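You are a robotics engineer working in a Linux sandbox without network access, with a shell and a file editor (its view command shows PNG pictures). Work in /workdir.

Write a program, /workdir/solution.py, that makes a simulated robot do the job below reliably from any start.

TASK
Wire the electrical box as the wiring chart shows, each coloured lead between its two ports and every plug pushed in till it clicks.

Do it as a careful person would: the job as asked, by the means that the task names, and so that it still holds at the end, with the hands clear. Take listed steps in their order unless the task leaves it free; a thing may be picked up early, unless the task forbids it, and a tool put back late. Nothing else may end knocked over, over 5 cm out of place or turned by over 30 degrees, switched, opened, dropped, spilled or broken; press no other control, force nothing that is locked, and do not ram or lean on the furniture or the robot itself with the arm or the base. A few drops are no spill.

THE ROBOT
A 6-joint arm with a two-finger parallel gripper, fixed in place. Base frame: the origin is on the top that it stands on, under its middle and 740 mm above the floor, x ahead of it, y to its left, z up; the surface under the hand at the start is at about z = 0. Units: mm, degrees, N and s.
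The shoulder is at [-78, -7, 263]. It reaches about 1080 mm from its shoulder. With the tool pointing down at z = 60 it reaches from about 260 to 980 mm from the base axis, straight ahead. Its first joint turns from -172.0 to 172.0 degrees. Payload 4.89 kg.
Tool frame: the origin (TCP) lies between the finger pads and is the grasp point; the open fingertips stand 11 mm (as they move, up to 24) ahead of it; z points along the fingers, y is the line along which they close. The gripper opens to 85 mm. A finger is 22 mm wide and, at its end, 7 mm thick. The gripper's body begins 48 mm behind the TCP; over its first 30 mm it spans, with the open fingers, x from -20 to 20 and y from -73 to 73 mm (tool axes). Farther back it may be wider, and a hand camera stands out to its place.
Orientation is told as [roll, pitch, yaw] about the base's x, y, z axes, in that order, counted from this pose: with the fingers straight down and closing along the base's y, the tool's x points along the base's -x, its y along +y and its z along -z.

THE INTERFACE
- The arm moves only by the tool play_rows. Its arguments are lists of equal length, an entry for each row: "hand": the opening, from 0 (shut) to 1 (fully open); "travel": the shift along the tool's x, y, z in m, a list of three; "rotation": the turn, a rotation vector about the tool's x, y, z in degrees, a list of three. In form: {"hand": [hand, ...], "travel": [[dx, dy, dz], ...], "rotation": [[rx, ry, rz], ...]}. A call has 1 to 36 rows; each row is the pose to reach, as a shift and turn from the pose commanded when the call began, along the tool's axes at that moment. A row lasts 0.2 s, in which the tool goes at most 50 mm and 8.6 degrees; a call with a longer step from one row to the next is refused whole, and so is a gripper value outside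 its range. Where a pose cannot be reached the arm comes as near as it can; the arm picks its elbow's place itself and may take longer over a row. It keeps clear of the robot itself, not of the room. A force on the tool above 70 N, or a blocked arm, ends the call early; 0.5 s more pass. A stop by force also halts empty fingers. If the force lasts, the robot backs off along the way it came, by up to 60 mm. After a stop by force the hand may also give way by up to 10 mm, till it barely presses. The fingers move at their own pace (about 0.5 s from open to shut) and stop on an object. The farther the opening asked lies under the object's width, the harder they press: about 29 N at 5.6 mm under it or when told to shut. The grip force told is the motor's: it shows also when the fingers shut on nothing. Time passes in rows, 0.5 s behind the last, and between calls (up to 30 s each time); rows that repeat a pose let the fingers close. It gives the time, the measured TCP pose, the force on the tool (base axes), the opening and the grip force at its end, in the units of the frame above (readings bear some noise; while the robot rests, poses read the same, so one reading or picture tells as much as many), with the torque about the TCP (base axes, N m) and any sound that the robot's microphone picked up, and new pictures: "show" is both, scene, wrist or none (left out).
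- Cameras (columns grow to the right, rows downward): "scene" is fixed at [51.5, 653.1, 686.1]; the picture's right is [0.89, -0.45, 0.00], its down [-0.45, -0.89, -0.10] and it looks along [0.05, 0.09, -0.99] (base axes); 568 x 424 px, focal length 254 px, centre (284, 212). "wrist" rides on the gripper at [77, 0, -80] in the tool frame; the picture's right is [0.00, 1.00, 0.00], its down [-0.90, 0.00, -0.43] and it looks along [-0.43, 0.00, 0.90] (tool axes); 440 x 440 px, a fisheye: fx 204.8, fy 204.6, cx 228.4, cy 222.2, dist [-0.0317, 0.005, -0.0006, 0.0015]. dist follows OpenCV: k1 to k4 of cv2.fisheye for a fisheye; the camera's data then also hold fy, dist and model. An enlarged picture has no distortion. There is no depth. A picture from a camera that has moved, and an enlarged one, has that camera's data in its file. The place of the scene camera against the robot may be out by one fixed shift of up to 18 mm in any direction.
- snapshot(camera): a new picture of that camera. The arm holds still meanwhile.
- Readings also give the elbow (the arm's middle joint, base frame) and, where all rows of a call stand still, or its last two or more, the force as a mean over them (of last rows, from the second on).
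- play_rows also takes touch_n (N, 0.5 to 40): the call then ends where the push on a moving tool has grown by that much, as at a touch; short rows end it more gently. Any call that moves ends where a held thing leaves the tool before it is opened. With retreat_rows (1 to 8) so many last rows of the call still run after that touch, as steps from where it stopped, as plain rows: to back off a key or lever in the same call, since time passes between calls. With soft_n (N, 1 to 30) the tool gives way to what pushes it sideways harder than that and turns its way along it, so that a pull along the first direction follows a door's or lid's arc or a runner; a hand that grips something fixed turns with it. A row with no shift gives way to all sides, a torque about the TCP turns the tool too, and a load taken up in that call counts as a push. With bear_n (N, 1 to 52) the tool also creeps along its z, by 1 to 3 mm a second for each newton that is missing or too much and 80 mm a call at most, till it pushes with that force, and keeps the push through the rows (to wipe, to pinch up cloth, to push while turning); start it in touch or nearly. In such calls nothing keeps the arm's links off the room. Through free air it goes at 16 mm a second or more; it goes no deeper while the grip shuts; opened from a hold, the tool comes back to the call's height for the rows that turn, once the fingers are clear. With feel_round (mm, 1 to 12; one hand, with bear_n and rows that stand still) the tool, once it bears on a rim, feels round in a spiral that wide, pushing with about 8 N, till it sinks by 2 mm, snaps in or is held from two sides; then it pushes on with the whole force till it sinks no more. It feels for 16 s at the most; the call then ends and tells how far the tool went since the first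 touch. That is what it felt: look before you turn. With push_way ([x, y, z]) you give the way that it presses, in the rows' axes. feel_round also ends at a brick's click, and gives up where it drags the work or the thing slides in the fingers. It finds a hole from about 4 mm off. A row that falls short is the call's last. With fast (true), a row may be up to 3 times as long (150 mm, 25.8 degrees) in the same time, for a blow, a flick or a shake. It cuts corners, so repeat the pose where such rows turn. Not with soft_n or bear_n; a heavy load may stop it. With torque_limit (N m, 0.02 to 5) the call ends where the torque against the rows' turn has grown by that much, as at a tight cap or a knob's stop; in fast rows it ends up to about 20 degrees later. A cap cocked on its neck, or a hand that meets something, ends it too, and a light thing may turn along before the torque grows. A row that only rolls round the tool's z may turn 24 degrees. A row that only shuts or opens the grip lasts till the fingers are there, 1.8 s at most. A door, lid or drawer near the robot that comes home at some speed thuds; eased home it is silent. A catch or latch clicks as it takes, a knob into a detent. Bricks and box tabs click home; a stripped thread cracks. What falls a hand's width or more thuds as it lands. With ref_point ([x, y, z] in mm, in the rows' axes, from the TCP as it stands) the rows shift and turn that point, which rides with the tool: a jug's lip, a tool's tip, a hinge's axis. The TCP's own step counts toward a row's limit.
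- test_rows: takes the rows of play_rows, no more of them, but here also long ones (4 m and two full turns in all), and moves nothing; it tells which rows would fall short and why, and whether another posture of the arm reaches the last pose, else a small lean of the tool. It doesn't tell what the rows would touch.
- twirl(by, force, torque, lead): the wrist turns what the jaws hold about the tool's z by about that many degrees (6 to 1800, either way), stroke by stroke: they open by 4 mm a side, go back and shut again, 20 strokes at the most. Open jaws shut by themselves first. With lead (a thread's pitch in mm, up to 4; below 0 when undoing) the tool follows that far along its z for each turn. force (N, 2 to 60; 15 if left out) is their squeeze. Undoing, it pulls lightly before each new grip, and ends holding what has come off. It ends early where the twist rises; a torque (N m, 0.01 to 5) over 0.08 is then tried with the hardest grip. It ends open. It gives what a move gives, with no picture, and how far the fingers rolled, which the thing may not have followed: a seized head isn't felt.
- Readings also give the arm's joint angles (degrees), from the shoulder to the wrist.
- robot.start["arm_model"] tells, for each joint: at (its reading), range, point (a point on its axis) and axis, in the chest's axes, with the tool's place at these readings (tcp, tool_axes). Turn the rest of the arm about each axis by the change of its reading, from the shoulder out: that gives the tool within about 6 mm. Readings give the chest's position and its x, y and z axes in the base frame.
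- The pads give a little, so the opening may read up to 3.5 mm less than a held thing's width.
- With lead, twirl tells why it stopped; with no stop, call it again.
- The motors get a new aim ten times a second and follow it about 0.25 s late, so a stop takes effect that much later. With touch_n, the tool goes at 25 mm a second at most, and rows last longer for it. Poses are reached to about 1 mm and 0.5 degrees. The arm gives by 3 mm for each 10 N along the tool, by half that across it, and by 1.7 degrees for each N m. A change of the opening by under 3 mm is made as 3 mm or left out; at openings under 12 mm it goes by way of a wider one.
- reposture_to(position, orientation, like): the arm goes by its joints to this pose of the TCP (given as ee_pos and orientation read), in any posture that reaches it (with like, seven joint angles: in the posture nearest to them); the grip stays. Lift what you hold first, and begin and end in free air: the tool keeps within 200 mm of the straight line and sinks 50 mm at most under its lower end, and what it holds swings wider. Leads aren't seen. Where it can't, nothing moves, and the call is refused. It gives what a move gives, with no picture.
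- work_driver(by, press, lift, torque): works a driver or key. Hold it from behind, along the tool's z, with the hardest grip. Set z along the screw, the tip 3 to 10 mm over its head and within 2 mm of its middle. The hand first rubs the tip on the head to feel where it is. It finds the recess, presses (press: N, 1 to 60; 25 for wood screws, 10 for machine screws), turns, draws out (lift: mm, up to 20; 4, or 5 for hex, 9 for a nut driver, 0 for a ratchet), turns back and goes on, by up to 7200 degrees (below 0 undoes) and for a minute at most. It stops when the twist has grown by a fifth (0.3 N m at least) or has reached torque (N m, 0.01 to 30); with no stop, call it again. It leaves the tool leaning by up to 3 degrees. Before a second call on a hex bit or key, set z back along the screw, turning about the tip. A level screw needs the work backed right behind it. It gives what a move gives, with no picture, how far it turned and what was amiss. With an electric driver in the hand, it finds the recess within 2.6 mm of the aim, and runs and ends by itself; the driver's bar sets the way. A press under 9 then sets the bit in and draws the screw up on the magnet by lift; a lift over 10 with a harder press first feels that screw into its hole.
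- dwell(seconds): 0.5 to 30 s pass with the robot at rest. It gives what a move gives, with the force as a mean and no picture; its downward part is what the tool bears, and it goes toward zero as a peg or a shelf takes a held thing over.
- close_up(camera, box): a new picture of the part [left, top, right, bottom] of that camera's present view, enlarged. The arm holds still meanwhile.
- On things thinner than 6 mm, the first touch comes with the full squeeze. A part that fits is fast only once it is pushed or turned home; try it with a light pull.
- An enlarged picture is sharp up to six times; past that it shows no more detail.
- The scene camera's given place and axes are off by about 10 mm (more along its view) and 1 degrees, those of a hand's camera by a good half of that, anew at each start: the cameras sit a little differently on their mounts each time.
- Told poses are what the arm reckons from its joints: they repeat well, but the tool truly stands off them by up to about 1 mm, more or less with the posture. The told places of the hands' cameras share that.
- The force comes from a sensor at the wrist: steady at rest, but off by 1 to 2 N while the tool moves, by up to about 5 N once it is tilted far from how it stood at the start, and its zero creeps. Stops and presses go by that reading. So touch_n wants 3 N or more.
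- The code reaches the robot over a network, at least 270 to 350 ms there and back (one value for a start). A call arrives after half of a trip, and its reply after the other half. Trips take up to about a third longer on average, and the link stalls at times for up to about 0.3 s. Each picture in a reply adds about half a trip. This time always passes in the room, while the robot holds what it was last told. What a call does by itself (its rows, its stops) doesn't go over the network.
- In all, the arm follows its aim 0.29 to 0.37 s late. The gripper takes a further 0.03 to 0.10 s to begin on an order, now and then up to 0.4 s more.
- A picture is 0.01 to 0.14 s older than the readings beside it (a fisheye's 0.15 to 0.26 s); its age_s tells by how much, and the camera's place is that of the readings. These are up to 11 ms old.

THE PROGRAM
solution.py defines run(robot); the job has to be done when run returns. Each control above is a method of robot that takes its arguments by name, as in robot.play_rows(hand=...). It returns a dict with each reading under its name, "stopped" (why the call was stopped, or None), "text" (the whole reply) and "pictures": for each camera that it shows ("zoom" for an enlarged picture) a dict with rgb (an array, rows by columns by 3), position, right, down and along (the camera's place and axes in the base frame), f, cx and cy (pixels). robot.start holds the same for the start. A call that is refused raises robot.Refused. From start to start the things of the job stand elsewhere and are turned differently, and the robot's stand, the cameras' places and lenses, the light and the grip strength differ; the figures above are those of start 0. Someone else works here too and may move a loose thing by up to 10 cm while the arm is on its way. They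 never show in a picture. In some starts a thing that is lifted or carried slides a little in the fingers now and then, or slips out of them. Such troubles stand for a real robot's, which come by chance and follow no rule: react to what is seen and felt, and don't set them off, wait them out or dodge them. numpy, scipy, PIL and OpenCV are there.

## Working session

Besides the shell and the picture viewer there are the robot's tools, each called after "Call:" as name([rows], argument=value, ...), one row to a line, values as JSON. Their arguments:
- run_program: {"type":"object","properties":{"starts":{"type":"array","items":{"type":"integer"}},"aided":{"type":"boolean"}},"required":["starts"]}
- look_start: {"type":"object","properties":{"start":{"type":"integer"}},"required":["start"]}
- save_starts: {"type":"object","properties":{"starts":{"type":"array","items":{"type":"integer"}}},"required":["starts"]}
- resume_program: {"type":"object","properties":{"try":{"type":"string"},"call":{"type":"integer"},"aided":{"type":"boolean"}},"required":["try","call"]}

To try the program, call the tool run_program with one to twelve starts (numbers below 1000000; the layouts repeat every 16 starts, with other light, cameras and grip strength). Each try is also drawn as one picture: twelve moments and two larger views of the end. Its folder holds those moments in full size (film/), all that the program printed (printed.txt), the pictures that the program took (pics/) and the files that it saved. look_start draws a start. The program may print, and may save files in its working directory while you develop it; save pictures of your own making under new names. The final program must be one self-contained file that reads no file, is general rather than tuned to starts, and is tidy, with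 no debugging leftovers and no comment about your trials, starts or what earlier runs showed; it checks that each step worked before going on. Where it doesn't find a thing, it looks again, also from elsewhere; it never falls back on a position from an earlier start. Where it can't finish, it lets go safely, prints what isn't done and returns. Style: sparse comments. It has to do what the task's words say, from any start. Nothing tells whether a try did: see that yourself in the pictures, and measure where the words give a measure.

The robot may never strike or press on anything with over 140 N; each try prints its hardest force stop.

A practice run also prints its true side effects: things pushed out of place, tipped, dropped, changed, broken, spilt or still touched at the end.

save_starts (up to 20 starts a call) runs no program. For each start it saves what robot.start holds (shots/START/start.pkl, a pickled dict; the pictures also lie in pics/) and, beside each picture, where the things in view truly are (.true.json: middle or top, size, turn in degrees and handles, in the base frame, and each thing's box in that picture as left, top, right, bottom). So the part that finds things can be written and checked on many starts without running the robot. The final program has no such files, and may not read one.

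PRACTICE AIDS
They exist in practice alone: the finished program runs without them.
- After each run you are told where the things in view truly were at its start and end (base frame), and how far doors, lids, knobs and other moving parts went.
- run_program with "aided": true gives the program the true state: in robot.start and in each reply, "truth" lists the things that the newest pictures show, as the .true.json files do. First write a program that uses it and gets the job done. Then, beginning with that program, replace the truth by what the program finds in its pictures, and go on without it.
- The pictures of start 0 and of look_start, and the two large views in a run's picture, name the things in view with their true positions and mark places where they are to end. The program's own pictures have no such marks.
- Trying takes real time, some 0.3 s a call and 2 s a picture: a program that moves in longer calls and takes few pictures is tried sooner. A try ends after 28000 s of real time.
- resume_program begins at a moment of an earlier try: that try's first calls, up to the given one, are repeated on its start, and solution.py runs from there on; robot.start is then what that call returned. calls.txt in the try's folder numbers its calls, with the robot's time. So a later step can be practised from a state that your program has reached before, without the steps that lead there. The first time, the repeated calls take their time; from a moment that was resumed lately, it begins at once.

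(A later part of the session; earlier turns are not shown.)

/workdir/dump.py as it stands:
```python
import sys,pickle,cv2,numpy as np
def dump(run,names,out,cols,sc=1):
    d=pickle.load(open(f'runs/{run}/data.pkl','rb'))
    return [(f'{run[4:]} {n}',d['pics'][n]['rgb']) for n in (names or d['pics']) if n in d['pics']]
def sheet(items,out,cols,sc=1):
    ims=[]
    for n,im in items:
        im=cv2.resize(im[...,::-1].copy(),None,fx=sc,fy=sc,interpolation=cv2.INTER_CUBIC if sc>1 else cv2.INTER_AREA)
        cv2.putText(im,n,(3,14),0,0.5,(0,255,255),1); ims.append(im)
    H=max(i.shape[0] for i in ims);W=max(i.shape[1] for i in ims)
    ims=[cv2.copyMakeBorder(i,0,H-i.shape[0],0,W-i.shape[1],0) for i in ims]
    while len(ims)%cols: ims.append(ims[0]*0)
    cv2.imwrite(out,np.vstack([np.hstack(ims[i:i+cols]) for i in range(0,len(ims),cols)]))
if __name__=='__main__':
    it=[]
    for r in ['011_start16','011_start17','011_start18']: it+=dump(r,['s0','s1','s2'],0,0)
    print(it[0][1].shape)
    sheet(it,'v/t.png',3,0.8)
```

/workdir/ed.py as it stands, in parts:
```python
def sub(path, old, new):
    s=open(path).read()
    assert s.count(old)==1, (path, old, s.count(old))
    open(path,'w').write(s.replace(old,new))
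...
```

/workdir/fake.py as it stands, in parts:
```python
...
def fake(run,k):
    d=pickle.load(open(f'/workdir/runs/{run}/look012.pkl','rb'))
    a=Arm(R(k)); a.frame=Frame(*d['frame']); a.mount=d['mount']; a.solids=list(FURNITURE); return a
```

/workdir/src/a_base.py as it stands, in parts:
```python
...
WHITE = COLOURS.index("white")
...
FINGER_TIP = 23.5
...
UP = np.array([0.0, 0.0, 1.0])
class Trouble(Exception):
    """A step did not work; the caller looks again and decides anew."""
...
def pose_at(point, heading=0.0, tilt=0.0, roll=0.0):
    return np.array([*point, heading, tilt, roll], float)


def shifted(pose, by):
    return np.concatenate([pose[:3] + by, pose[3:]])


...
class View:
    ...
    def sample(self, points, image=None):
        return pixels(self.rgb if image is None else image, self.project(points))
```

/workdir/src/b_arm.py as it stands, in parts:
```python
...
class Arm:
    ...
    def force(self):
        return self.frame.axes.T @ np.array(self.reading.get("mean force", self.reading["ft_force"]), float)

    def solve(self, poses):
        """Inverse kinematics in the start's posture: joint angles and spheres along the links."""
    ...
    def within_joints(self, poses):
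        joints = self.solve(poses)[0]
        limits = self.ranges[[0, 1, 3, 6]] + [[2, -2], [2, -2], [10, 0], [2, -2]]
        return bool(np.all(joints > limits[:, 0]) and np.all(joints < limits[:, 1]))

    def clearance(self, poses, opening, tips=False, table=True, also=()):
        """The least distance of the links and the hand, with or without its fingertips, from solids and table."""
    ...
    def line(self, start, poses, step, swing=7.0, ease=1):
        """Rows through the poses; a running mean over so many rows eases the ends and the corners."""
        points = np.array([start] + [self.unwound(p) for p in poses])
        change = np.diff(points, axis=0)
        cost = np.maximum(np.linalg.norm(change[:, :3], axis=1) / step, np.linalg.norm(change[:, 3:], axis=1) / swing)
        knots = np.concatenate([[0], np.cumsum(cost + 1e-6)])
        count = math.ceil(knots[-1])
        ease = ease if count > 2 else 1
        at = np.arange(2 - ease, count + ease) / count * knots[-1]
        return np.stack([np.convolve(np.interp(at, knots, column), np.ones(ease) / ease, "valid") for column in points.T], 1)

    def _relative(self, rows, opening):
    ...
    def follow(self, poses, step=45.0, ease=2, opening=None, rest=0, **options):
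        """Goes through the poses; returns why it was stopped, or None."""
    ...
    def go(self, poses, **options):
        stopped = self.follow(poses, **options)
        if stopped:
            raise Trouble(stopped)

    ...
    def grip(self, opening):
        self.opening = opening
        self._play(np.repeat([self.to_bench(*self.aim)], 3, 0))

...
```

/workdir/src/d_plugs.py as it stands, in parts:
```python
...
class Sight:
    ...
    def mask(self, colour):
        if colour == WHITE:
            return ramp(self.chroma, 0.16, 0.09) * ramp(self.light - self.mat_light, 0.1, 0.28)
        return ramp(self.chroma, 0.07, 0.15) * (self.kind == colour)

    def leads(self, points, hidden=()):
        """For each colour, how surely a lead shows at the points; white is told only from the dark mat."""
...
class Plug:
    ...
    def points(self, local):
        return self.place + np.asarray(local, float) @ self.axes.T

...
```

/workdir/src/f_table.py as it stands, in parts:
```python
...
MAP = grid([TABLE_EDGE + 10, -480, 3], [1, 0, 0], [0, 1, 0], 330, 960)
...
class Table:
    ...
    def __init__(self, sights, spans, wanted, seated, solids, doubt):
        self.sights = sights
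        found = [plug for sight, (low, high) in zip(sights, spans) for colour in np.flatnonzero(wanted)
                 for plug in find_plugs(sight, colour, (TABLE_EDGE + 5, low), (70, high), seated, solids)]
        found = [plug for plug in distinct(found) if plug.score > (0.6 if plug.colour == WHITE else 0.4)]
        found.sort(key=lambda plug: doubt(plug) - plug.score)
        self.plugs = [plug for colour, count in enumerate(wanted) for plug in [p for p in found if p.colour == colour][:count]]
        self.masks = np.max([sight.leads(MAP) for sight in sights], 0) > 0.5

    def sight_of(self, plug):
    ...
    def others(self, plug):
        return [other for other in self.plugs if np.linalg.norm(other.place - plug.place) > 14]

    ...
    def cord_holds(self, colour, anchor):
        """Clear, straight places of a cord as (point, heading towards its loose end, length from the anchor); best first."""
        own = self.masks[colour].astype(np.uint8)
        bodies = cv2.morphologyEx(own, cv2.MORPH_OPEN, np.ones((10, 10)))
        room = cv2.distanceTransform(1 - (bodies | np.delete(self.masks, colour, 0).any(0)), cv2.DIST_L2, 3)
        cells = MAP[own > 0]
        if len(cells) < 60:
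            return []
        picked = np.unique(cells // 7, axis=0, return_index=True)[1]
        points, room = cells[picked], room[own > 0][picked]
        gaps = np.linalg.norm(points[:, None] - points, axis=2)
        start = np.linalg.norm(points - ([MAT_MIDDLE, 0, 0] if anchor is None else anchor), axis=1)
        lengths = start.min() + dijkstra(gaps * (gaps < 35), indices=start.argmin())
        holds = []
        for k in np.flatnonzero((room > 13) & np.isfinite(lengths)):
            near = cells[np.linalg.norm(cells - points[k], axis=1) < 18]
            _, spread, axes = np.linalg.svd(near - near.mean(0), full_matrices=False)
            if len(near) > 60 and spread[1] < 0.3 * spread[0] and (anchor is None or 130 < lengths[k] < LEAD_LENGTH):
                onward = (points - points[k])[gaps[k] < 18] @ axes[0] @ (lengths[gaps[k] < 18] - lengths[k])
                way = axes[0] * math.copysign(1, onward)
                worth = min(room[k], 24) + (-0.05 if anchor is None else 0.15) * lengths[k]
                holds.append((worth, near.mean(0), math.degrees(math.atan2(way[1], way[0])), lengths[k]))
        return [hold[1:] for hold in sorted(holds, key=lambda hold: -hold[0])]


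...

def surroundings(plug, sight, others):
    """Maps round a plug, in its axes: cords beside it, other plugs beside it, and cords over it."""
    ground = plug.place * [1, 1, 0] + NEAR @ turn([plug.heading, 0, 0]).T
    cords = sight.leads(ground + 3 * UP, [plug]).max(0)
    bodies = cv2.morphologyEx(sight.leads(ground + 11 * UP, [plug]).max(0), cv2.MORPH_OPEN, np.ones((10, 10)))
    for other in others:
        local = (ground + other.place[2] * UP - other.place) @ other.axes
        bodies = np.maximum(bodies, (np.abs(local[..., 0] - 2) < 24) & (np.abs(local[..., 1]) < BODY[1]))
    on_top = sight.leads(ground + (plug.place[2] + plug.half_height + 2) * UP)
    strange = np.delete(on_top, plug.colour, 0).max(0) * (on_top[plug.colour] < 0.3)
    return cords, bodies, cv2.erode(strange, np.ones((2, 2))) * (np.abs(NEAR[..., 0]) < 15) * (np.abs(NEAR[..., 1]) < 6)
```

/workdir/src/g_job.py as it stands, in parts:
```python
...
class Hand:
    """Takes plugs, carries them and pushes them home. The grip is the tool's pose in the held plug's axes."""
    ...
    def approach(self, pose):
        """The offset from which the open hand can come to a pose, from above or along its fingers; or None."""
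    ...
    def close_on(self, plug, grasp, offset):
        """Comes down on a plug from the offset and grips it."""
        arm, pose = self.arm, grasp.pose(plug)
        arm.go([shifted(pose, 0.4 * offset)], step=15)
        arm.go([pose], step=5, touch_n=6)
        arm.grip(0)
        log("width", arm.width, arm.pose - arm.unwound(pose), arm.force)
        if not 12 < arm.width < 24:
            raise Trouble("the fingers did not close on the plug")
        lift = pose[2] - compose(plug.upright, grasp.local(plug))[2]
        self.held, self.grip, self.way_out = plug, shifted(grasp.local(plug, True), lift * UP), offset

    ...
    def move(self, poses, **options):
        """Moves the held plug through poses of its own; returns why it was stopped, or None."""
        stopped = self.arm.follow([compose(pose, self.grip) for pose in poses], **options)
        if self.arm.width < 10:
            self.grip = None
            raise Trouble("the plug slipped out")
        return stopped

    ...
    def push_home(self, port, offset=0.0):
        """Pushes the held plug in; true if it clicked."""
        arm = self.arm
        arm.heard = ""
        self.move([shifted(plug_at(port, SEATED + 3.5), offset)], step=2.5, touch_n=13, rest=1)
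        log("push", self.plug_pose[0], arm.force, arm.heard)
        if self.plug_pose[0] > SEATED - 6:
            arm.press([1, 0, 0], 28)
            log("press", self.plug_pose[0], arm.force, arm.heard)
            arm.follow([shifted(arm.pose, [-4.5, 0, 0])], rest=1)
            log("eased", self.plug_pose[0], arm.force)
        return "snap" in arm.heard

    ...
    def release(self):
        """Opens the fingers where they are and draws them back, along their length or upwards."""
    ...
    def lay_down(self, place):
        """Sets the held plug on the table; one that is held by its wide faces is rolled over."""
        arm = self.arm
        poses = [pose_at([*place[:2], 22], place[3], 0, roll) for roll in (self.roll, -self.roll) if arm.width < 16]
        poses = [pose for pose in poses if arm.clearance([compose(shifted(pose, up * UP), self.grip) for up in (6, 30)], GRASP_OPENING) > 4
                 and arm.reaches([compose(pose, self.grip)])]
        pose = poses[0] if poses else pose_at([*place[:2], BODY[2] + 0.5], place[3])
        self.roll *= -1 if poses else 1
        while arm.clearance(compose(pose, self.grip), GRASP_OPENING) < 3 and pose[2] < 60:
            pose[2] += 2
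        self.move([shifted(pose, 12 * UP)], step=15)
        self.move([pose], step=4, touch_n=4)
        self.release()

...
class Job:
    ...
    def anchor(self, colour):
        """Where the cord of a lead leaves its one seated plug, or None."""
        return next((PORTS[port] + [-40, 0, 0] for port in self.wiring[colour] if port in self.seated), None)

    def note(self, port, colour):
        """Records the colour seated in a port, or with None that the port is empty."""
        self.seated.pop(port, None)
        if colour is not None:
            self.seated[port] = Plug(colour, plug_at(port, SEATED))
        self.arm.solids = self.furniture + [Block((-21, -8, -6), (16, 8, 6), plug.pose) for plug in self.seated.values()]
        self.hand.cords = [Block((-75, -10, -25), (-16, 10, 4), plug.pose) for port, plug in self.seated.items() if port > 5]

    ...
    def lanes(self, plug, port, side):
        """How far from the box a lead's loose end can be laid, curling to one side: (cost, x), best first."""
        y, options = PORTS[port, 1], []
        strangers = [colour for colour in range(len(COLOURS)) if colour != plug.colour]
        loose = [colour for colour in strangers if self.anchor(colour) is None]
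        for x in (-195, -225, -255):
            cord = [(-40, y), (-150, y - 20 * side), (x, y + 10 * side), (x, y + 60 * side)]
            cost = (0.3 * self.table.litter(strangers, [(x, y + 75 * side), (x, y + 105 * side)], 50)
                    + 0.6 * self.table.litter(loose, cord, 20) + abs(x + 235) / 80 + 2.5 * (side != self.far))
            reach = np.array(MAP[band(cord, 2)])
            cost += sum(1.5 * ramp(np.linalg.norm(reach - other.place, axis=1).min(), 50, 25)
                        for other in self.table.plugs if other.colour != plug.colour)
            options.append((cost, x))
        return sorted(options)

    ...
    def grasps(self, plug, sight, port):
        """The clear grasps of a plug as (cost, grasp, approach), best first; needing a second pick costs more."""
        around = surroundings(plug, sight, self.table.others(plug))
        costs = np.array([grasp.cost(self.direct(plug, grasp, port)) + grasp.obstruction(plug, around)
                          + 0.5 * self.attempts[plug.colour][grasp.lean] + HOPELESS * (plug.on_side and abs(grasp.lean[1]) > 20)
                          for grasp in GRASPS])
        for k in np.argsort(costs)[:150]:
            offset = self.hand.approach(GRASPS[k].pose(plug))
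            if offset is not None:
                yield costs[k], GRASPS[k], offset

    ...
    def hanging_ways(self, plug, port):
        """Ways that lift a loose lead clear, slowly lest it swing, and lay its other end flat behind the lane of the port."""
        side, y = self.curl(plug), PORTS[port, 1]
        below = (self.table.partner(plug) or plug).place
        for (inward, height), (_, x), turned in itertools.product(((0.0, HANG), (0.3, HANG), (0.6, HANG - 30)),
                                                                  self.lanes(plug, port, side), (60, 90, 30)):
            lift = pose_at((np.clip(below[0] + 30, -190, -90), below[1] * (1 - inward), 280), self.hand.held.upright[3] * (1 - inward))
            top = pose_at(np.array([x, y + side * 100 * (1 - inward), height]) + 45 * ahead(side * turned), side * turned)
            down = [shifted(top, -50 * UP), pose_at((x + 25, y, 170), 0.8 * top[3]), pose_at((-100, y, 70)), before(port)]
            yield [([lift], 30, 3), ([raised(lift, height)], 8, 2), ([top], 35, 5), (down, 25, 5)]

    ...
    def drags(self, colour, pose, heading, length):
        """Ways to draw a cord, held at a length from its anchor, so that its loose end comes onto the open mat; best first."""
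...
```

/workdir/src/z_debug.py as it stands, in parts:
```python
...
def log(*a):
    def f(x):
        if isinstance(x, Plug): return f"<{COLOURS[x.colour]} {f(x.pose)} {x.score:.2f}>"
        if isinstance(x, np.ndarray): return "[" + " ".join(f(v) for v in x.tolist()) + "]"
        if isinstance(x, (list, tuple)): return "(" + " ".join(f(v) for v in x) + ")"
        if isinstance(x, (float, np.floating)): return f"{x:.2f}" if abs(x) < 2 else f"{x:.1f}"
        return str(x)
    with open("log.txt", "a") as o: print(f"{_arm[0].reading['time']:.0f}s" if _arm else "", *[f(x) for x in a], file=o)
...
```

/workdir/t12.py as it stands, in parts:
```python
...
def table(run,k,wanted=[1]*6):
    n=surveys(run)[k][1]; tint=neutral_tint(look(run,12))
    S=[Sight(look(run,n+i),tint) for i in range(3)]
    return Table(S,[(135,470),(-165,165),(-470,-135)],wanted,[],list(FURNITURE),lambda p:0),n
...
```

```bash
cd /workdir && grep -B10 -A10 "GONE" runs/028_start20/log.txt | cut -c1-200; echo ....; grep -B6 -A3 -m1 "no part" runs/028_start20/log.txt | cut -c1-200; cat t12.py; cat fake.py; cat sv.py; grep -B3 -A3 "as muc" runs/028_start16/log.txt | cut -c1-220
```

```text
354s push -19.8 [0.30 -0.30 1.40] 
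356s press -15.2 [-16.9 1.73 2.6] 
358s eased -15.0 [-9.6 1.67 3.3]
361s held 50 [-3.8 -0.00 -0.90 0.77 -2.5 -0.24] (0.47 0.47 0.47) 18.0
364s held 51 [-0.06 0.01 0.36 0.01 -0.01 -0.12] (0.45 0.45 0.45) 18.0
372s push -21.9 [3.8 0.11 2.5] 
374s press -14.4 [-12.3 2.7 3.6] heard: snap
375s eased -14.4 [-5.9 2.5 3.7]
377s PULLED [-14.4 -96.0 39.5 0.18 -0.18 0.58] [-9.2 3.0 3.9]
382s SEATED 4
384s GONE 0 0.08 0.99 52
388s survey 54 <red [-63.1 279.6 7.0 2.6 0.00 0.00] 1.06> <red [-58.6 228.1 7.0 3.2 0.00 0.00] 1.06> <orange [-231.8 -168.2 7.0 -105.3 0.00 0.00] 0.95> <yellow [-127.6 -83.2 7.0 173.8 0.00 0.00] 1.00>
388s costs ((red 5.3 5.0) (red 8.1 5.0) (yellow 11.3 6.4) (yellow 7.3 6.4))
388s next <red [-63.1 279.6 7.0 2.6 0.00 0.00] 1.06> 1
396s examine 57 <red [-62.8 280.7 7.0 1.89 0.00 0.00] 1.05>
400s grasp 58 <red [-62.9 280.6 6.4 2.0 0.29 -0.29] 0.51> <red [-63.0 280.7 7.1 2.1 1.25 0.41] 0.50> 0.07 (0 35 0) -1.50 1.50 [0.00 0.00 45.0]
406s width 18.0 [-0.60 -0.02 0.35 0.10 -0.20 -0.25] [0.89 -0.52 2.2]
406s carry [-90.0 228.1 280.0 2.0] [-90.0 228.1 390.0 2.0] [-232.5 -43.0 390.0 -60.0] [-232.5 -43.0 340.0 -60.0] [-230.0 96.0 170.0 -48.0] [-100.0 96.0 70.0 0.00] [-44.0 96.0 47.5 0.00]
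426s held 59 [1.00 1.00 -0.62 0.41 0.72 -0.12] (0.54 0.54 0.54) 18.0
435s push -24.1 [-1.80 -1.01 0.30] 
438s held 60 [-2.3 0.16 -1.37 -0.42 -4.8 -0.28] (0.58 0.58 0.58) 18.0
....
777s PULLED [-14.2 -38.2 106.5 -0.18 -0.82 0.12] [-12.9 -0.87 1.81]
782s SEATED 9
789s survey 113 <yellow [-338.6 129.2 7.0 -89.6 0.00 0.00] 0.40>
789s costs ()
798s survey 118
798s costs ()
798s TROUBLE no part of the cord can be taken
806s survey 123
806s costs ()
814s survey 128
from fake import *
from sv import surveys,mosaic
from dump import sheet
import sys
def table(run,k,wanted=[1]*6):
    n=surveys(run)[k][1]; tint=neutral_tint(look(run,12))
    S=[Sight(look(run,n+i),tint) for i in range(3)]
    return Table(S,[(135,470),(-165,165),(-470,-135)],wanted,[],list(FURNITURE),lambda p:0),n
W=np.array([1,6,4,11,0,8,5,9,3,7,2,10]).reshape(6,2)
if __name__=='__main__':
  items=[]
  for run,k,c,anch in (('021_start16',7,2,1),('022_start19',23,1,1),('022_start19',5,5,0),('022_start19',12,4,0)):
    T,n=table(run,k); a=PORTS[W[c][0]]+[-40,0,0] if anch else None
    H=T.cord_holds(c,a); im=mosaic(run,n,0.8)
    print(run,k,len(H),[(h[0][:2].round().tolist(),round(h[1]),round(h[2])) for h in H[:3]])
    for i,(p,h,l) in enumerate(H[:10]):
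        q=lambda p:(int((440-p[1])*0.8),int((40-p[0])*0.8))
        cv2.arrowedLine(im,q(p),q(p+20*ahead(h)),(255,0,255) if i else (0,0,0),1)
    items.append((run,im))
  sheet(items,'v/t.png',2,1)
from off import *
class R:
    class Refused(Exception): pass
    def __init__(s,k): s.start=pickle.load(open(f'/workdir/shots/{k}/start.pkl','rb'))
def fake(run,k):
    d=pickle.load(open(f'/workdir/runs/{run}/look012.pkl','rb'))
    a=Arm(R(k)); a.frame=Frame(*d['frame']); a.mount=d['mount']; a.solids=list(FURNITURE); return a
"""python3 sv.py run first count  -> rectified survey maps"""
from off import *
from dump import sheet
import re,sys
def surveys(run):
    out=[]
    for l in open(glob.glob(f'/workdir/runs/{run}*')[0]+'/log.txt'):
        m=re.match(r'(\d+)s survey (\d+)',l)
        if m: out.append((int(m[1]),int(m[2])))
    return out
def mosaic(run,n,sc=0.6,ylim=440):
    P=grid([40,ylim,3],[0,-1/sc,0],[-1/sc,0,0],int(2*ylim*sc),int(440*sc))
    im=np.zeros(P.shape,np.uint8)
    for k in (0,2,1):
        v=look(run,n+k); s=v.sees(P)
        if k==1: s&=np.abs(P[...,1])<165
        im[s]=v.sample(P)[s]
    return im
if __name__=='__main__':
    run=sys.argv[1]; S=surveys(run)
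    idx=eval(sys.argv[2]) if len(sys.argv)>2 else range(len(S))
    sc=float(sys.argv[3]) if len(sys.argv)>3 else 0.5
    sheet([(f'{k}: {S[k][0]}s',mosaic(run,S[k][1],sc)) for k in idx if k<len(S)],'v/t.png',int(1400/(880*sc)),1)
408s next <blue [-249.5 79.4 7.0 116.3 0.00 0.00] 0.86> 7
416s examine 61 <blue [-249.7 79.5 7.0 116.0 0.00 0.00] 0.98>
420s grasp 62 <blue [-249.9 79.5 6.7 116.1 0.40 0.15] 0.44> <blue [-249.7 79.5 7.3 116.0 0.81 -0.03] 0.44> 0.17 (0 35 0) -1.50 1.50 [0.00 0.00 45.0]
424s TROUBLE stopped in row 5: the force on the tool changed by as much as was asked; the commanded pose now lies on the row's line, as far along as the tool got
438s survey 65 <red [-268.7 177.4 7.0 128.6 0.00 0.00] 0.86> <orange [-248.8 -0.16 7.0 111.2 0.00 0.00] 0.93> <blue [-249.7 79.7 7.0 116.5 0.00 0.00] 0.87> <white [31.4 -237.2 7.0 98.1 0.00 0.00] 0.67>
438s costs ((red 6.3 5.7) (orange 1.47 1.40) (blue 3.6 0.00))
438s next <orange [-248.8 -0.16 7.0 111.2 0.00 0.00] 0.93> 11
--
489s next <blue [-249.6 79.3 7.0 116.5 0.00 0.00] 0.87> 7
497s examine 76 <blue [-250.0 79.4 7.0 116.0 0.00 0.00] 0.99>
501s grasp 77 <blue [-249.7 79.5 6.6 116.1 0.61 -0.76] 0.43> <blue [-250.0 79.3 7.3 116.0 0.81 -0.27] 0.44> 0.30 (0 29 0) -1.50 1.50 [0.00 0.00 45.0]
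505s TROUBLE stopped in row 5: the force on the tool changed by as much as was asked; the commanded pose now lies on the row's line, as far along as the tool got
518s survey 80 <red [-269.0 177.4 7.0 127.1 0.00 0.00] 0.87> <blue [-249.4 79.6 7.0 116.4 0.00 0.00] 0.87>
518s costs ((red 3.8 3.2) (blue 7.4 0.00))
518s next <red [-269.0 177.4 7.0 127.1 0.00 0.00] 0.87> 6
```

```bash
cd /workdir && python3 sv.py 028_start20 "range(3,15)" 0.52; grep -E "SEATED|GONE|STAGED|push|press|next" runs/028_start20/log.txt | cut -c1-70 | head -60
```

```text
41s next <white [-19.4 -290.6 7.0 13.6 0.00 0.00] 0.96> 2
89s push -19.9 [1.60 -0.59 1.30] 
91s press -15.7 [-17.5 1.46 0.69] heard: snap
98s SEATED 2
104s next <blue [-152.7 -144.8 7.0 -22.4 0.00 0.00] 0.95> 3
151s push -18.8 [-0.50 -0.20 1.00] 
153s press -14.7 [-17.0 2.1 1.94] heard: snap
158s SEATED 3
165s next <yellow [-59.0 -154.8 7.0 7.2 0.00 0.00] 1.07> 0
213s push -22.0 [0.69 1.80 2.7] 
215s press -13.9 [-11.9 4.1 1.55] heard: snap
221s SEATED 0
228s next <green [3.3 342.8 7.0 16.5 0.00 0.00] 1.08> 5
278s push -18.7 [-0.80 -0.70 0.80] 
280s press -14.2 [-17.0 1.65 0.99] heard: snap
286s SEATED 5
293s next <orange [-93.8 154.1 7.0 7.4 0.00 0.00] 1.04> 4
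342s push -23.7 [-1.30 -0.70 0.90] 
354s push -19.8 [0.30 -0.30 1.40] 
356s press -15.2 [-16.9 1.73 2.6] 
372s push -21.9 [3.8 0.11 2.5] 
374s press -14.4 [-12.3 2.7 3.6] heard: snap
382s SEATED 4
384s GONE 0 0.08 0.99 52
388s next <red [-63.1 279.6 7.0 2.6 0.00 0.00] 1.06> 1
435s push -24.1 [-1.80 -1.01 0.30] 
449s push -19.6 [1.50 -0.59 1.90] 
451s press -15.4 [-17.2 1.11 0.75] heard: snap
459s SEATED 1
465s next <yellow [-181.2 -167.7 7.0 -153.6 0.00 0.00] 0.96> 0
502s STAGED
509s next <yellow [-155.6 -195.4 7.0 -142.8 0.00 0.00] 1.00> 0
557s push -19.1 [1.10 -0.70 0.90] 
559s press -14.9 [-18.6 1.30 1.76] heard: snap
566s SEATED 0
576s next <white [-226.1 -61.5 7.0 -107.6 0.00 0.00] 1.07> 10
614s push -19.2 [0.00 -0.70 1.00] 
616s press -15.0 [-17.5 0.96 1.01] heard: snap
624s SEATED 10
630s next <orange [-232.5 -169.2 7.0 -104.1 0.00 0.00] 0.92> 11
666s push -20.1 [0.90 -1.10 1.60] 
668s press -15.4 [-17.1 0.56 1.20] heard: snap
674s SEATED 11
681s next <blue [-203.5 -114.8 7.0 -100.8 0.00 0.00] 0.93> 7
716s push -19.0 [0.30 -0.90 1.00] 
718s press -14.6 [-17.1 0.61 2.5] heard: snap
724s SEATED 7
731s next <green [-325.0 -167.7 7.0 -160.1 0.00 0.00] 1.14> 9
772s push -19.1 [0.00 -1.10 1.80] 
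774s press -13.9 [-16.9 0.38 2.2] heard: snap
782s SEATED 9
```

View /workdir/v/t.png

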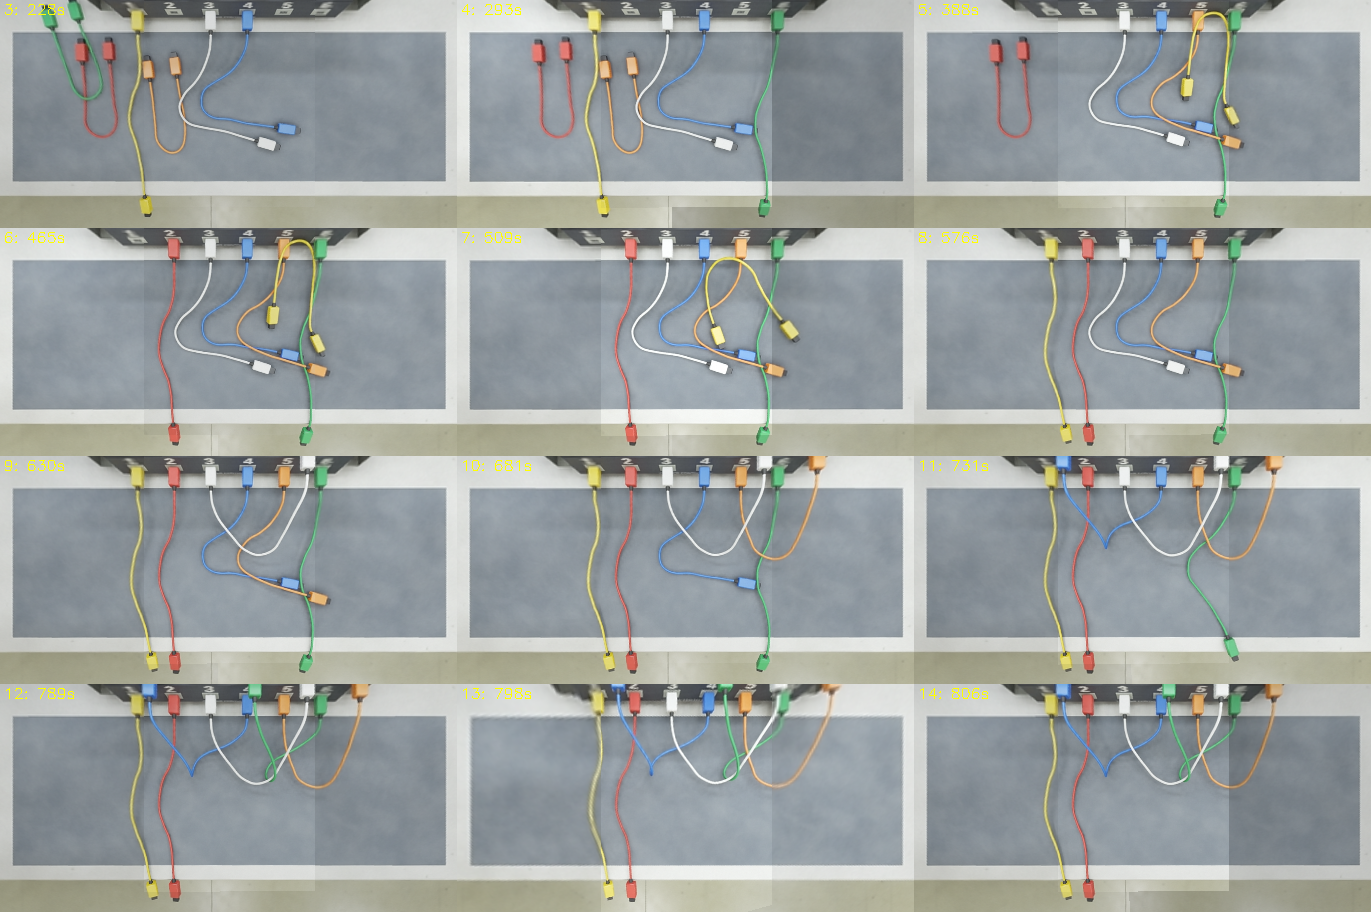

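```bash
cd /workdir && cat off.py && cat > t13.py <<'E'
from t12 import *
run='028_start20'
T,n=table(run,13,[1,0,1,0,0,0])
arm=fake(run,4)
J=Job.__new__(Job); J.arm=arm; J.table=T; J.wiring=W; J.seated={}; J.furniture=list(arm.solids); J.hand=Hand(arm,None)
for p in (0,1,2,3,4,5,7,9,10,11): J.note(p,int(np.argwhere(W==p)[0,0]))
for c in (0,2):
    H=T.cord_holds(c,J.anchor(c)); print(c,len(H))
    for (point,heading,length) in H[:24:3]:
        for flip in (0,180):
            pose=pose_at([*point[:2],FINGER_TIP+1],heading+flip)
            off=J.hand.approach(pose)
            ways=list(itertools.islice(J.drags(c,pose,heading,length),4))
            print(point[:2].round(),round(heading),round(length),flip,off is not None,round(arm.clearance(pose,28),1),arm.within_joints(pose),len(ways),[(round(arm.clearance(arm.line(pose,w,15.0),28,also=J.hand.cords),1),arm.within_joints(w)) for w in ways][:2], arm.solve(pose)[0].round())
print(arm.frame.values, arm.ranges)
E
python3 t13.py; grep -E "width" runs/028_start20/log.txt | cut -c1-40
```

```text
import pickle,glob,sys,os
import numpy as np
np.set_printoptions(precision=2,suppress=True,linewidth=170)
G={}
for f in sorted(glob.glob('/workdir/src/[a-h]_*.py')): exec(compile(open(f).read(),f,'exec'),G)
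globals().update(G)
def load(run):
    d=pickle.load(open(f'/workdir/runs/{run}/data.pkl','rb'))
    fr=Frame(*d['frame']); d['F']=fr
    d['V']={k:View(p,fr,d['mount']) for k,p in d['pics'].items()}
    T=[]
    tr=[d['truth'][i] for i in sorted(d['truth']) if i<3]
    seen={}
    for t in tr:
        for th in (t['things'] if isinstance(t,dict) else t or []):
            if 'plug' in th['name']: seen[(th['name'],tuple(th['centre']))]=th
    for th in seen.values():
        c=fr.axes.T@(th['centre']-fr.origin); h=wrap(th['yaw']+90-fr.values[3])
        T.append((th['name'].split()[0],c-5.5*ahead(h),h))
    d['T']=T
    return d
RUNS=[os.path.basename(os.path.dirname(p)) for p in sorted(glob.glob('/workdir/runs/*/data.pkl'))]
def look(run,n):
    d=pickle.load(open(glob.glob(f'/workdir/runs/{run}*')[0]+f'/look{n:03d}.pkl','rb')); v=View(d['picture'],Frame(*d['frame']),d['mount']); v.pose=d['pose']; v.time=d['time']; return v
def nlooks(run): return len(glob.glob(f'/workdir/runs/{run}*/look*.pkl'))
0 0
2 0
[649.99 168.67   1.29  89.8 ] [[-170.  170.]
 [ -95.  112.]
 [   0.    0.]
 [   2.  164.]
 [ -66.  273.]
 [-170.  170.]
 [-175.  175.]]
60s width 18.0 [-0.05 -0.07 -0.35 -0.12 
122s width 18.0 [-0.26 0.46 0.55 -0.10 -
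183s width 18.0 [-0.03 0.08 0.85 -0.05 -
246s width 18.0 [-0.23 -0.30 0.05 0.10 0
310s width 18.3 [-0.41 -0.26 0.55 -0.14 
406s width 18.0 [-0.60 -0.02 0.35 0.10 -
486s width 13.9 [0.30 -0.03 -0.12 0.29 -
528s width 18.0 [-0.32 -0.03 0.23 0.00 0
595s width 18.0 [-0.28 -0.47 1.05 -0.15 
648s width 18.0 [-0.38 -0.02 0.07 0.20 0
698s width 18.0 [0.15 0.09 0.15 0.03 0.1
751s width 18.0 [-0.02 -0.11 0.36 -0.02 
```

```bash
cd /workdir && cat src/d_plugs.py | sed -n 1,110p; cat > t14.py <<'E'
from t12 import *
run='028_start20'
items=[]
for k in (12,13):
  T,n=table(run,k,[1,0,1,0,0,0])
  im=np.zeros((*MAP.shape[:2],3),np.uint8)
  for c,col in enumerate([(255,0,0),(255,128,0),(255,255,0),(0,255,0),(0,0,255),(255,255,255)]): im[T.masks[c]]=np.maximum(im[T.masks[c]],col)
  print(T.masks.sum((1,2)))
  items.append((str(k),np.ascontiguousarray(im[::-1,::-1].transpose(1,0,2)) if im.shape[0]>im.shape[1] else im))
sheet(items,'v/t.png',1,1)
E
python3 t14.py
```

```text
# ---------------------------------------------------------------- seeing plugs

CORNERS = np.array(list(itertools.product((-1, 1), repeat=3)), float)
RING = np.array([[0, math.cos(a), math.sin(a)] for a in np.arange(12) * math.pi / 6])
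PARTS = {"body": np.concatenate([CORNERS * (BODY - 1.5 * (1 - np.eye(3)[i])) for i in range(3)]),
         "nose": CORNERS * NOSE + [BODY[0] + NOSE[0], 0, 0],
         "cone": np.concatenate([RING * 3.75 + [-BODY[0], 0, 0], RING * 2.9 + [-BODY[0] - 6.7, 0, 0]])}
GROUND = grid([TABLE_EDGE + 8, -440, 0], [6, 0, 0], [0, 6, 0], 55, 148).reshape(-1, 3)
TABLE_GAIN = 0.38
CELL = 1.5
HEADINGS = np.arange(-180.0, 180.0, 10.0)


def on_mat(points, margin=0.0):
    return (np.abs(points[..., 0] - MAT_MIDDLE) < MAT_HALF[0] + margin) & (np.abs(points[..., 1]) < MAT_HALF[1] + margin)


def opponents(rgb):
    r, g, b = np.moveaxis(np.log(rgb + 12.0), -1, 0)
    return (r - (g + b) / 2) + 0.866j * (g - b)


def neutral_tint(view):
    """The camera's colour cast, from the bluish mat."""
    points = GROUND[view.sees(GROUND) & on_mat(GROUND)]
    return opponents(np.median(view.sample(points), 0)) + 0.018 + 0.01j


class Sight:
    """A view taken apart into brightness and the colours of the leads."""

    def __init__(self, view, tint):
        self.view = view
        rgb = cv2.GaussianBlur(view.rgb.astype(np.float32), (0, 0), 0.6)
        colour = opponents(rgb) - tint
        off_hue = np.abs(wrap(np.angle(colour, deg=True)[..., None] - HUES))
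        self.chroma = np.abs(colour).astype(np.float32)
        self.kind = np.where(off_hue.min(2) < 30, off_hue.argmin(2), -1)
        self.light = np.log(rgb.max(2) + 12)
        ground = GROUND[view.sees(GROUND)]
        levels = view.sample(ground, self.light) - TABLE_GAIN * ~on_mat(ground) if len(ground) > 20 else self.light
        self.mat_light = float(np.median(levels))

    def mask(self, colour):
        if colour == WHITE:
            return ramp(self.chroma, 0.16, 0.09) * ramp(self.light - self.mat_light, 0.1, 0.28)
        return ramp(self.chroma, 0.07, 0.15) * (self.kind == colour)

    def leads(self, points, hidden=()):
        """For each colour, how surely a lead shows at the points; white is told only from the dark mat."""
        shown = np.ones(self.light.shape, np.float32)
        for plug in hidden:
            plug.paint(self.view, shown, 0, 3)
        masks = np.array([self.view.sample(points, self.mask(colour) * shown) for colour in range(len(COLOURS))])
        masks[WHITE] *= on_mat(points, -6)
        return masks * self.view.sees(points)

    def tone(self, colour):
        """Falls at the outline of a plug of this colour."""
        if colour == WHITE:
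            return self.light - 1.5 * np.clip(self.chroma - 0.08, 0, 0.3)
        return np.sqrt(self.chroma * (self.kind == colour) + np.float32(0.1))


class Plug:
    def __init__(self, colour, pose, score=0.0):
        self.colour, self.pose, self.score = colour, np.array(pose, float), score
        self.place, self.heading, self.axes = self.pose[:3], self.pose[3], turn(self.pose[3:])
        roll = wrap(2 * self.pose[5]) / 2
        self.on_side = abs(roll) > 42
        self.half_width, self.half_height = BODY[[2, 1]] if self.on_side else BODY[1:]
        askew = roll - math.copysign(90, roll) * self.on_side
        propped = self.place[2] > self.half_height + 1.8 or abs(self.pose[4]) > 5
        height = max(self.place[2], self.half_height + BODY[0] * abs(self.axes[2, 0])) if propped else self.half_height
        self.upright = pose_at([*self.place[:2], height], wrap(self.heading), self.pose[4] * propped,
                               np.clip(askew, -20, 20) * (abs(askew) > 12))

    def points(self, local):
        return self.place + np.asarray(local, float) @ self.axes.T

    def hull(self, view, part="body"):
        return cv2.convexHull(view.project(self.points(PARTS[part])).astype(np.float32))

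    def paint(self, view, image, value, grow=0):
        for part in PARTS:
            hull = self.hull(view, part).round().astype(np.int32)
            cv2.fillConvexPoly(image, hull, value)
            cv2.polylines(image, [hull], True, value, 2 * grow + 1)

    def outline(self, view):
        """Points of the plug on its visible outline, their outward normals in the picture, and which are dark."""
        camera = (view.place - self.place) @ self.axes
        hulls = {part: self.hull(view, part) for part in PARTS}
        in_front = {"nose": camera[0] > BODY[0], "cone": camera[0] < -BODY[0]}
        hiders = {"body": [part for part in in_front if in_front[part]],
                  "nose": [] if in_front["nose"] else ["body"], "cone": [] if in_front["cone"] else ["body"]}
        points, normals, dark = [], [], []
        for part, corners in PARTS.items():
            uv = view.project(self.points(corners))
            ring = cv2.convexHull(uv.astype(np.float32), returnPoints=False)[:, 0]
            lengths = np.linalg.norm(uv[np.roll(ring, -1)] - uv[ring], axis=1)
            ends = np.cumsum(lengths)
            for at in (np.arange(count := 48 if part == "body" else 14) + 0.5) / count * ends[-1]:
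                k = int(np.searchsorted(ends, at))
                a, b, share = ring[k], ring[(k + 1) % len(ring)], 1 - (ends[k] - at) / lengths[k]
                pixel, (du, dv) = uv[a] + share * (uv[b] - uv[a]), (uv[b] - uv[a]) / lengths[k]
                if all(cv2.pointPolygonTest(hulls[other], tuple(pixel), False) < 0 for other in hiders[part]):
                    points.append(corners[a] + share * (corners[b] - corners[a]))
[3431 4425 3768 3320 3885 1416]
[4306 5547 5005 3464 4509 1656]
```

View /workdir/v/t.png

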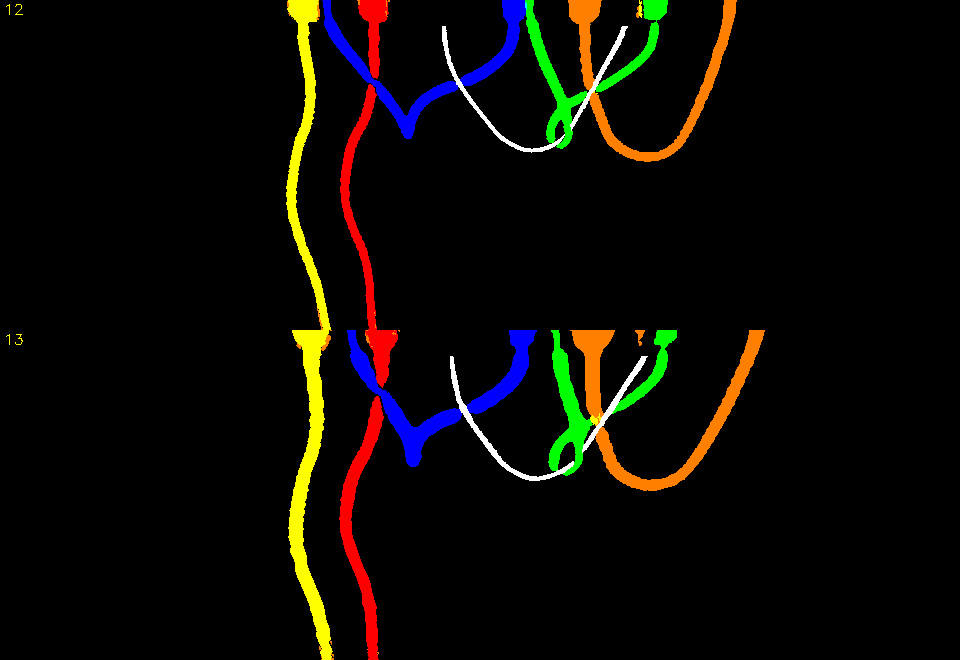

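```bash
cd /workdir && ls runs/028_start22 | grep -v look; awk '{print}' runs/028_start22/calls.txt | grep -nE " (37[5-9]|38[0-6])\.[0-9]" | cut -c1-260 | head -8; echo; grep -E " (42[0-6])\.[0-9]" runs/028_start16/calls.txt | cut -c1-260 | head; grep -A9 "next <blue" runs/028_start16/log.txt | grep -E "grasp|width" | cut -c1-170
cat > t15.py <<'E'
import re,glob,numpy as np
out=[]
for f in sorted(glob.glob('runs/0[12]*/log.txt')):
    L=open(f).read().split('\n'); col=None; plan=None
    for l in L:
        m=re.search(r'next <(\w+)',l)
        if m: col=m[1]
        if ' carry ' in l:
            P=[list(map(float,p.split())) for p in re.findall(r'\[([^\]]*)\]',l)]
            plan=P if len(P)==7 and P[1][2]>300 else None
        if 'TROUBLE' in l: plan=None
        if ' survey ' in l and plan:
            q=re.findall(r'<%s \[([^\]]*)\]'%col,l)
            top=plan[2]; h=np.radians(top[3]); t=np.array(top[:2])-45*np.array([np.cos(h),np.sin(h)])
            if t[0]>-300 and int(f[5:8])>=17:
                p=np.array(list(map(float,q[0].split()))) if q else None
                out.append((f[5:16],col,t.round(),round(top[3]),top[2],(np.array(top[:2])-plan[1][:2]).round(),round(top[3]-plan[1][3]),None if p is None else ((p[:2]-t)*[1,np.sign(top[3])]).round()))
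            plan=None
ok=np.array([o[-1] for o in out if o[-1] is not None]); print(len(out),len(ok),np.percentile(ok,[2,10,50,90,98],axis=0))
for o in out:
    if o[-1] is None or o[-1][0]<-35: print(*o)
E
python3 t15.py
```

```text
calls.txt
film
film.png
log.txt
pics
printed.txt
solution.py
210:210 375.9 s play_rows
211:211 378.9 s play_rows
212:212 380.1 s play_rows
213:213 381.7 s play_rows
214:214 382.9 s play_rows
215:215 385.1 s play_rows
216:216 385.4 s test_rows

245 420.2 s play_rows
246 420.5 s close_up
247 422.5 s play_rows
248 424.5 s play_rows
249 426.3 s play_rows
234s grasp 36 <blue [-93.5 -193.7 7.0 -9.2 0.60 0.01] 0.46> <blue [-93.5 -193.6 7.2 -9.2 0.65 0.05] 0.45> 0.08 (0 35 0) -1.50 1.50 [0.00 0.00 45.0]
240s width 17.9 [-0.35 0.60 0.63 0.24 0.10 -0.16] [0.19 0.78 1.63]
420s grasp 62 <blue [-249.9 79.5 6.7 116.1 0.40 0.15] 0.44> <blue [-249.7 79.5 7.3 116.0 0.81 -0.03] 0.44> 0.17 (0 35 0) -1.50 1.50 [0.00 0.00 45.0]
450s grasp 69 <orange [-249.3 0.47 6.5 110.5 0.70 0.28] 0.48> <orange [-249.1 -0.33 8.4 111.1 0.78 7.0] 0.50> 0.08 (0 35 0) -1.50 1.50 [0.00 0.00 45.0]
456s width 17.9 [-0.23 0.11 0.23 0.17 0.30 0.00] [2.1 -0.33 0.64]
501s grasp 77 <blue [-249.7 79.5 6.6 116.1 0.61 -0.76] 0.43> <blue [-250.0 79.3 7.3 116.0 0.81 -0.27] 0.44> 0.30 (0 29 0) -1.50 1.50 [0.00 0.00 45.0]
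531s grasp 84 <red [-268.3 176.4 8.6 126.9 -5.9 -0.52] 0.49> <red [-268.6 176.9 7.3 127.2 -3.7 -0.49] 0.45> 0.37 (0 29 0) -1.50 1.50 [0.00 0.00 45.0]
537s width 17.9 [-0.12 -0.65 -0.56 -0.09 0.01 0.18] [1.55 -0.51 1.04]
688s grasp 108 <blue [-250.4 79.5 6.7 115.9 0.63 -0.22] 0.45> <blue [-250.2 79.4 7.2 115.8 0.44 -0.39] 0.44> 0.79 (0 35 0) -1.50 5.2 [0.00 0.00 45.0]
694s width 17.9 [-0.63 0.35 0.33 0.21 0.00 0.25] [1.60 -0.59 1.05]
86 83 [[-46.72 -66.64]
 [-37.8  -41.8 ]
 [-14.   -16.  ]
 [  5.2   29.6 ]
 [ 33.64  49.32]]
021_start16 red [-225.  196.] 60 390.0 [-48.  55.] 32 [-40. -16.]
021_start16 yellow [-225.  260.] 60 390.0 [-112.  346.] 71 None
021_start21 blue [-225.   68.] 60 390.0 [-73. 284.] 50 [-40. -33.]
022_start16 yellow [-225.  260.] 60 390.0 [-112.  346.] 71 None
022_start16 orange [-195.    4.] 60 390.0 [-82. -72.] 56 [-37. -39.]
022_start19 blue [-225.   68.] 60 390.0 [-87.  39.] 124 [-48. -37.]
022_start22 blue [-225. -102.] -60 390.0 [-112.   17.] -76 [-46.  -2.]
022_start22 orange [-225. -196.] -60 390.0 [-112. -245.] -41 [-38. -41.]
022_start23 blue [-255.   38.] 60 390.0 [-65. 167.] 38 [-42.  -7.]
025_start19 yellow [-195.  260.] 60 390.0 [-82. 312.] 62 [-72. -17.]
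025_start25 white [-255.   72.] 60 360.0 [-42. 203.] 57 [-45.  20.]
028_start16 red [-225.  196.] 60 390.0 [-48.  55.] 32 [-42. -28.]
028_start20 orange [-195. -196.] -60 390.0 [ -82. -337.] -67 [-37. -28.]
028_start20 red [-255.   -4.] -60 390.0 [-142. -271.] -62 None
```

```bash
cd /workdir && cat ed.py | head -20 && cat > /tmp/e1.py <<'E'
from ed import *
sub(F,'''        self.masks = np.max([sight.leads(MAP) for sight in sights], 0) > 0.5
''','''        self.masks = np.max([sight.leads(MAP) * sight.cores(MAP) for sight in sights], 0) > 0.5
''')
sub(D,'''    def tone(self, colour):''','''    def cores(self, points):
        """False on a map's cells where colour has only bled from a lead nearby."""
        chroma = self.view.sample(points, self.chroma)
        return (chroma > 0.6 * cv2.dilate(chroma, np.ones((9, 9)))) | (self.view.sample(points, self.mask(WHITE)) > 0.5)

    def tone(self, colour):''')
sub(F,'''        bodies = cv2.morphologyEx(own, cv2.MORPH_OPEN, np.ones((10, 10)))
        room''','''        bodies = cv2.morphologyEx(own, cv2.MORPH_OPEN, np.ones((12, 12)))
        room''')
sub(F,'''def surroundings(plug, sight, others):
    """Maps round a plug, in its axes: cords beside it, other plugs beside it, and cords over it."""''','''def surroundings(plug, sight, others, plugged):
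    """Maps round a plug, in its axes: cords beside it, higher things beside it, and cords over it."""''')
sub(F,'''    bodies = cv2.morphologyEx(sight.leads(ground + 11 * UP, [plug]).max(0), cv2.MORPH_OPEN, np.ones((10, 10)))
''','''    high = sight.leads(ground + 11 * UP, [plug])
    bodies = cv2.morphologyEx(high.max(0), cv2.MORPH_OPEN, np.ones((10, 10)))
    bodies = np.maximum(bodies, 0.3 * high[plugged].max(0, initial=0) * (ground[..., 0] > -135))
''')
sub(G,'''surroundings(plug, sight, self.table.others(plug))''','''surroundings(plug, sight, self.table.others(plug), [other.colour for other in self.seated.values()])''')
sub(B,'''        """Rows through the poses; a running mean over so many rows eases the ends and the corners."""''','''        """Rows through the poses; running means over so many rows ease the ends and the corners."""''')
sub(B,'''        ease = ease if count > 2 else 1
        at = np.arange(2 - ease, count + ease) / count * knots[-1]
        return np.stack([np.convolve(np.interp(at, knots, column), np.ones(ease) / ease, "valid") for column in points.T], 1)
''','''        window = np.ones(ease if count > 2 else 1)
        window = np.convolve(window, window) if ease > 3 else window
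        at = np.arange(2 - len(window), count + len(window)) / count * knots[-1]
        return np.stack([np.convolve(np.interp(at, knots, column), window / window.sum(), "valid") for column in points.T], 1)
''')
sub(G,'''([top], 35, 5), (down, 25, 5)]''','''([top], 22, 5), (down, 25, 5)]''')
sub(G,'''        arm.go([pose], step=5, touch_n=6)
        arm.grip(0)
        log("width"''','''        if arm.follow([pose], step=5, touch_n=6):
            if np.linalg.norm(arm.pose[:3] - pose[:3]) > 3:
                raise Trouble("a finger came down on something")
            pose = shifted(pose, 3 * UP)
            arm.go([pose], rest=1)
            log("TOUCHED")
        arm.grip(0)
        log("width"''')
sub(G,'''        self.move([pose], step=4, touch_n=4)
        self.release()''','''        if self.move([pose], step=4, touch_n=4):
            self.move([shifted(self.plug_pose, 4 * UP)], rest=1)
        self.release()''')
sub(G,'''            arm.follow([shifted(arm.pose, [-4.5, 0, 0])], rest=1)''','''            arm.follow([shifted(arm.pose, [0.38 * np.clip(arm.force[0], -19, -10), 0, 0])], rest=1)''')
sub(G,'''for x in (-195, -225, -255):''','''for x in (-195, -220, -245):''')
E
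PYTHONPATH=. python3 /tmp/e1.py && python3 t14.py && python3 t13.py | cut -c1-150
```

```text
def sub(path, old, new):
    s=open(path).read()
    assert s.count(old)==1, (path, old, s.count(old))
    open(path,'w').write(s.replace(old,new))
def between(path, a, b, new):
    s=open(path).read(); i=s.index(a); j=s.index(b,i) if b else len(s)
    open(path,'w').write(s[:i]+new+s[j:])
A,B,C,D,E,F,G=['/workdir/src/'+n+'.py' for n in 'a_base b_arm c_bench d_plugs e_chart f_table g_job'.split()]
[2070 2655 2476 2391 2469 1416]
[3219 3948 4091 3065 3565 1656]
0 54
[-294.  108.] -176 296 0 True 18.5 True 4 [(21.5, True), (21.5, True)] [[-30.  31. 125.  56.]]
[-294.  108.] -176 296 180 True 18.5 True 4 [(21.5, True), (21.5, True)] [[ -30.   31.  125. -124.]]
[-287.  109.] -174 289 0 True 18.5 True 4 [(21.5, True), (21.5, True)] [[-30.  31. 125.  55.]]
[-287.  109.] -174 289 180 True 18.5 True 4 [(21.5, True), (21.5, True)] [[ -30.   31.  125. -125.]]
[-280.  110.] -173 282 0 True 18.5 True 4 [(21.5, True), (21.5, True)] [[-29.  31. 126.  54.]]
[-280.  110.] -173 282 180 True 18.5 True 4 [(21.5, True), (21.5, True)] [[ -29.   31.  126. -126.]]
[-273.  111.] -169 273 0 True 18.5 True 4 [(21.5, True), (21.5, True)] [[-28.  31. 126.  51.]]
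[-273.  111.] -169 273 180 True 18.5 True 4 [(21.5, True), (21.5, True)] [[ -28.   31.  126. -129.]]
[-260.  114.] -165 260 0 True 18.5 True 4 [(21.5, True), (21.5, True)] [[-27.  30. 127.  48.]]
[-260.  114.] -165 260 180 True 18.5 True 4 [(21.5, True), (21.5, True)] [[ -27.   30.  127. -132.]]
[-253.  116.] -161 253 0 True 18.5 True 4 [(21.5, True), (21.5, True)] [[-26.  30. 128.  45.]]
[-253.  116.] -161 253 180 True 18.5 True 4 [(21.5, True), (21.5, True)] [[ -26.   30.  128. -135.]]
[-245.  119.] -158 245 0 True 18.5 True 4 [(21.5, True), (21.5, True)] [[-26.  30. 128.  43.]]
[-245.  119.] -158 245 180 True 18.5 True 4 [(21.5, True), (21.5, True)] [[ -26.   30.  128. -137.]]
[-237.  122.] -157 238 0 True 18.5 True 4 [(21.5, True), (21.5, True)] [[-25.  30. 129.  42.]]
[-237.  122.] -157 238 180 True 18.5 True 4 [(21.5, True), (21.5, True)] [[ -25.   30.  129. -138.]]
2 16
[-281.  162.] -162 279 0 True 18.5 True 4 [(21.5, True), (21.5, True)] [[-32.  28. 134.  40.]]
[-281.  162.] -162 279 180 True 18.5 True 4 [(21.5, True), (21.5, False)] [[ -32.   28.  134. -140.]]
[-274.  164.] -161 272 0 True 18.5 True 4 [(21.5, True), (21.5, True)] [[-32.  27. 135.  40.]]
[-274.  164.] -161 272 180 True 18.5 True 4 [(21.5, True), (21.5, True)] [[ -32.   27.  135. -140.]]
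[-266.  167.] -161 263 0 True 18.5 True 4 [(21.5, True), (21.5, True)] [[-31.  27. 135.  40.]]
[-266.  167.] -161 263 180 True 18.5 True 4 [(21.5, True), (21.5, True)] [[ -31.   27.  135. -140.]]
[-251.  173.] -158 249 0 True 18.5 True 4 [(21.5, True), (21.5, True)] [[-30.  27. 137.  39.]]
[-251.  173.] -158 249 180 True 18.5 True 4 [(21.5, True), (21.5, True)] [[ -30.   27.  137. -141.]]
[-239.  177.] -163 235 0 True 18.5 True 4 [(21.5, True), (21.5, True)] [[-28.  26. 138.  44.]]
[-239.  177.] -163 235 180 True 18.5 True 4 [(21.5, True), (21.5, True)] [[ -28.   26.  138. -136.]]
[-230.  179.] -166 228 0 True 18.5 True 4 [(21.5, True), (21.5, True)] [[-27.  26. 138.  49.]]
[-230.  179.] -166 228 180 True 18.5 True 4 [(21.5, True), (21.5, True)] [[ -27.   26.  138. -131.]]
[649.99 168.67   1.29  89.8 ] [[-170.  170.]
 [ -95.  112.]
 [   0.    0.]
 [   2.  164.]
 [ -66.  273.]
 [-170.  170.]
 [-175.  175.]]
```

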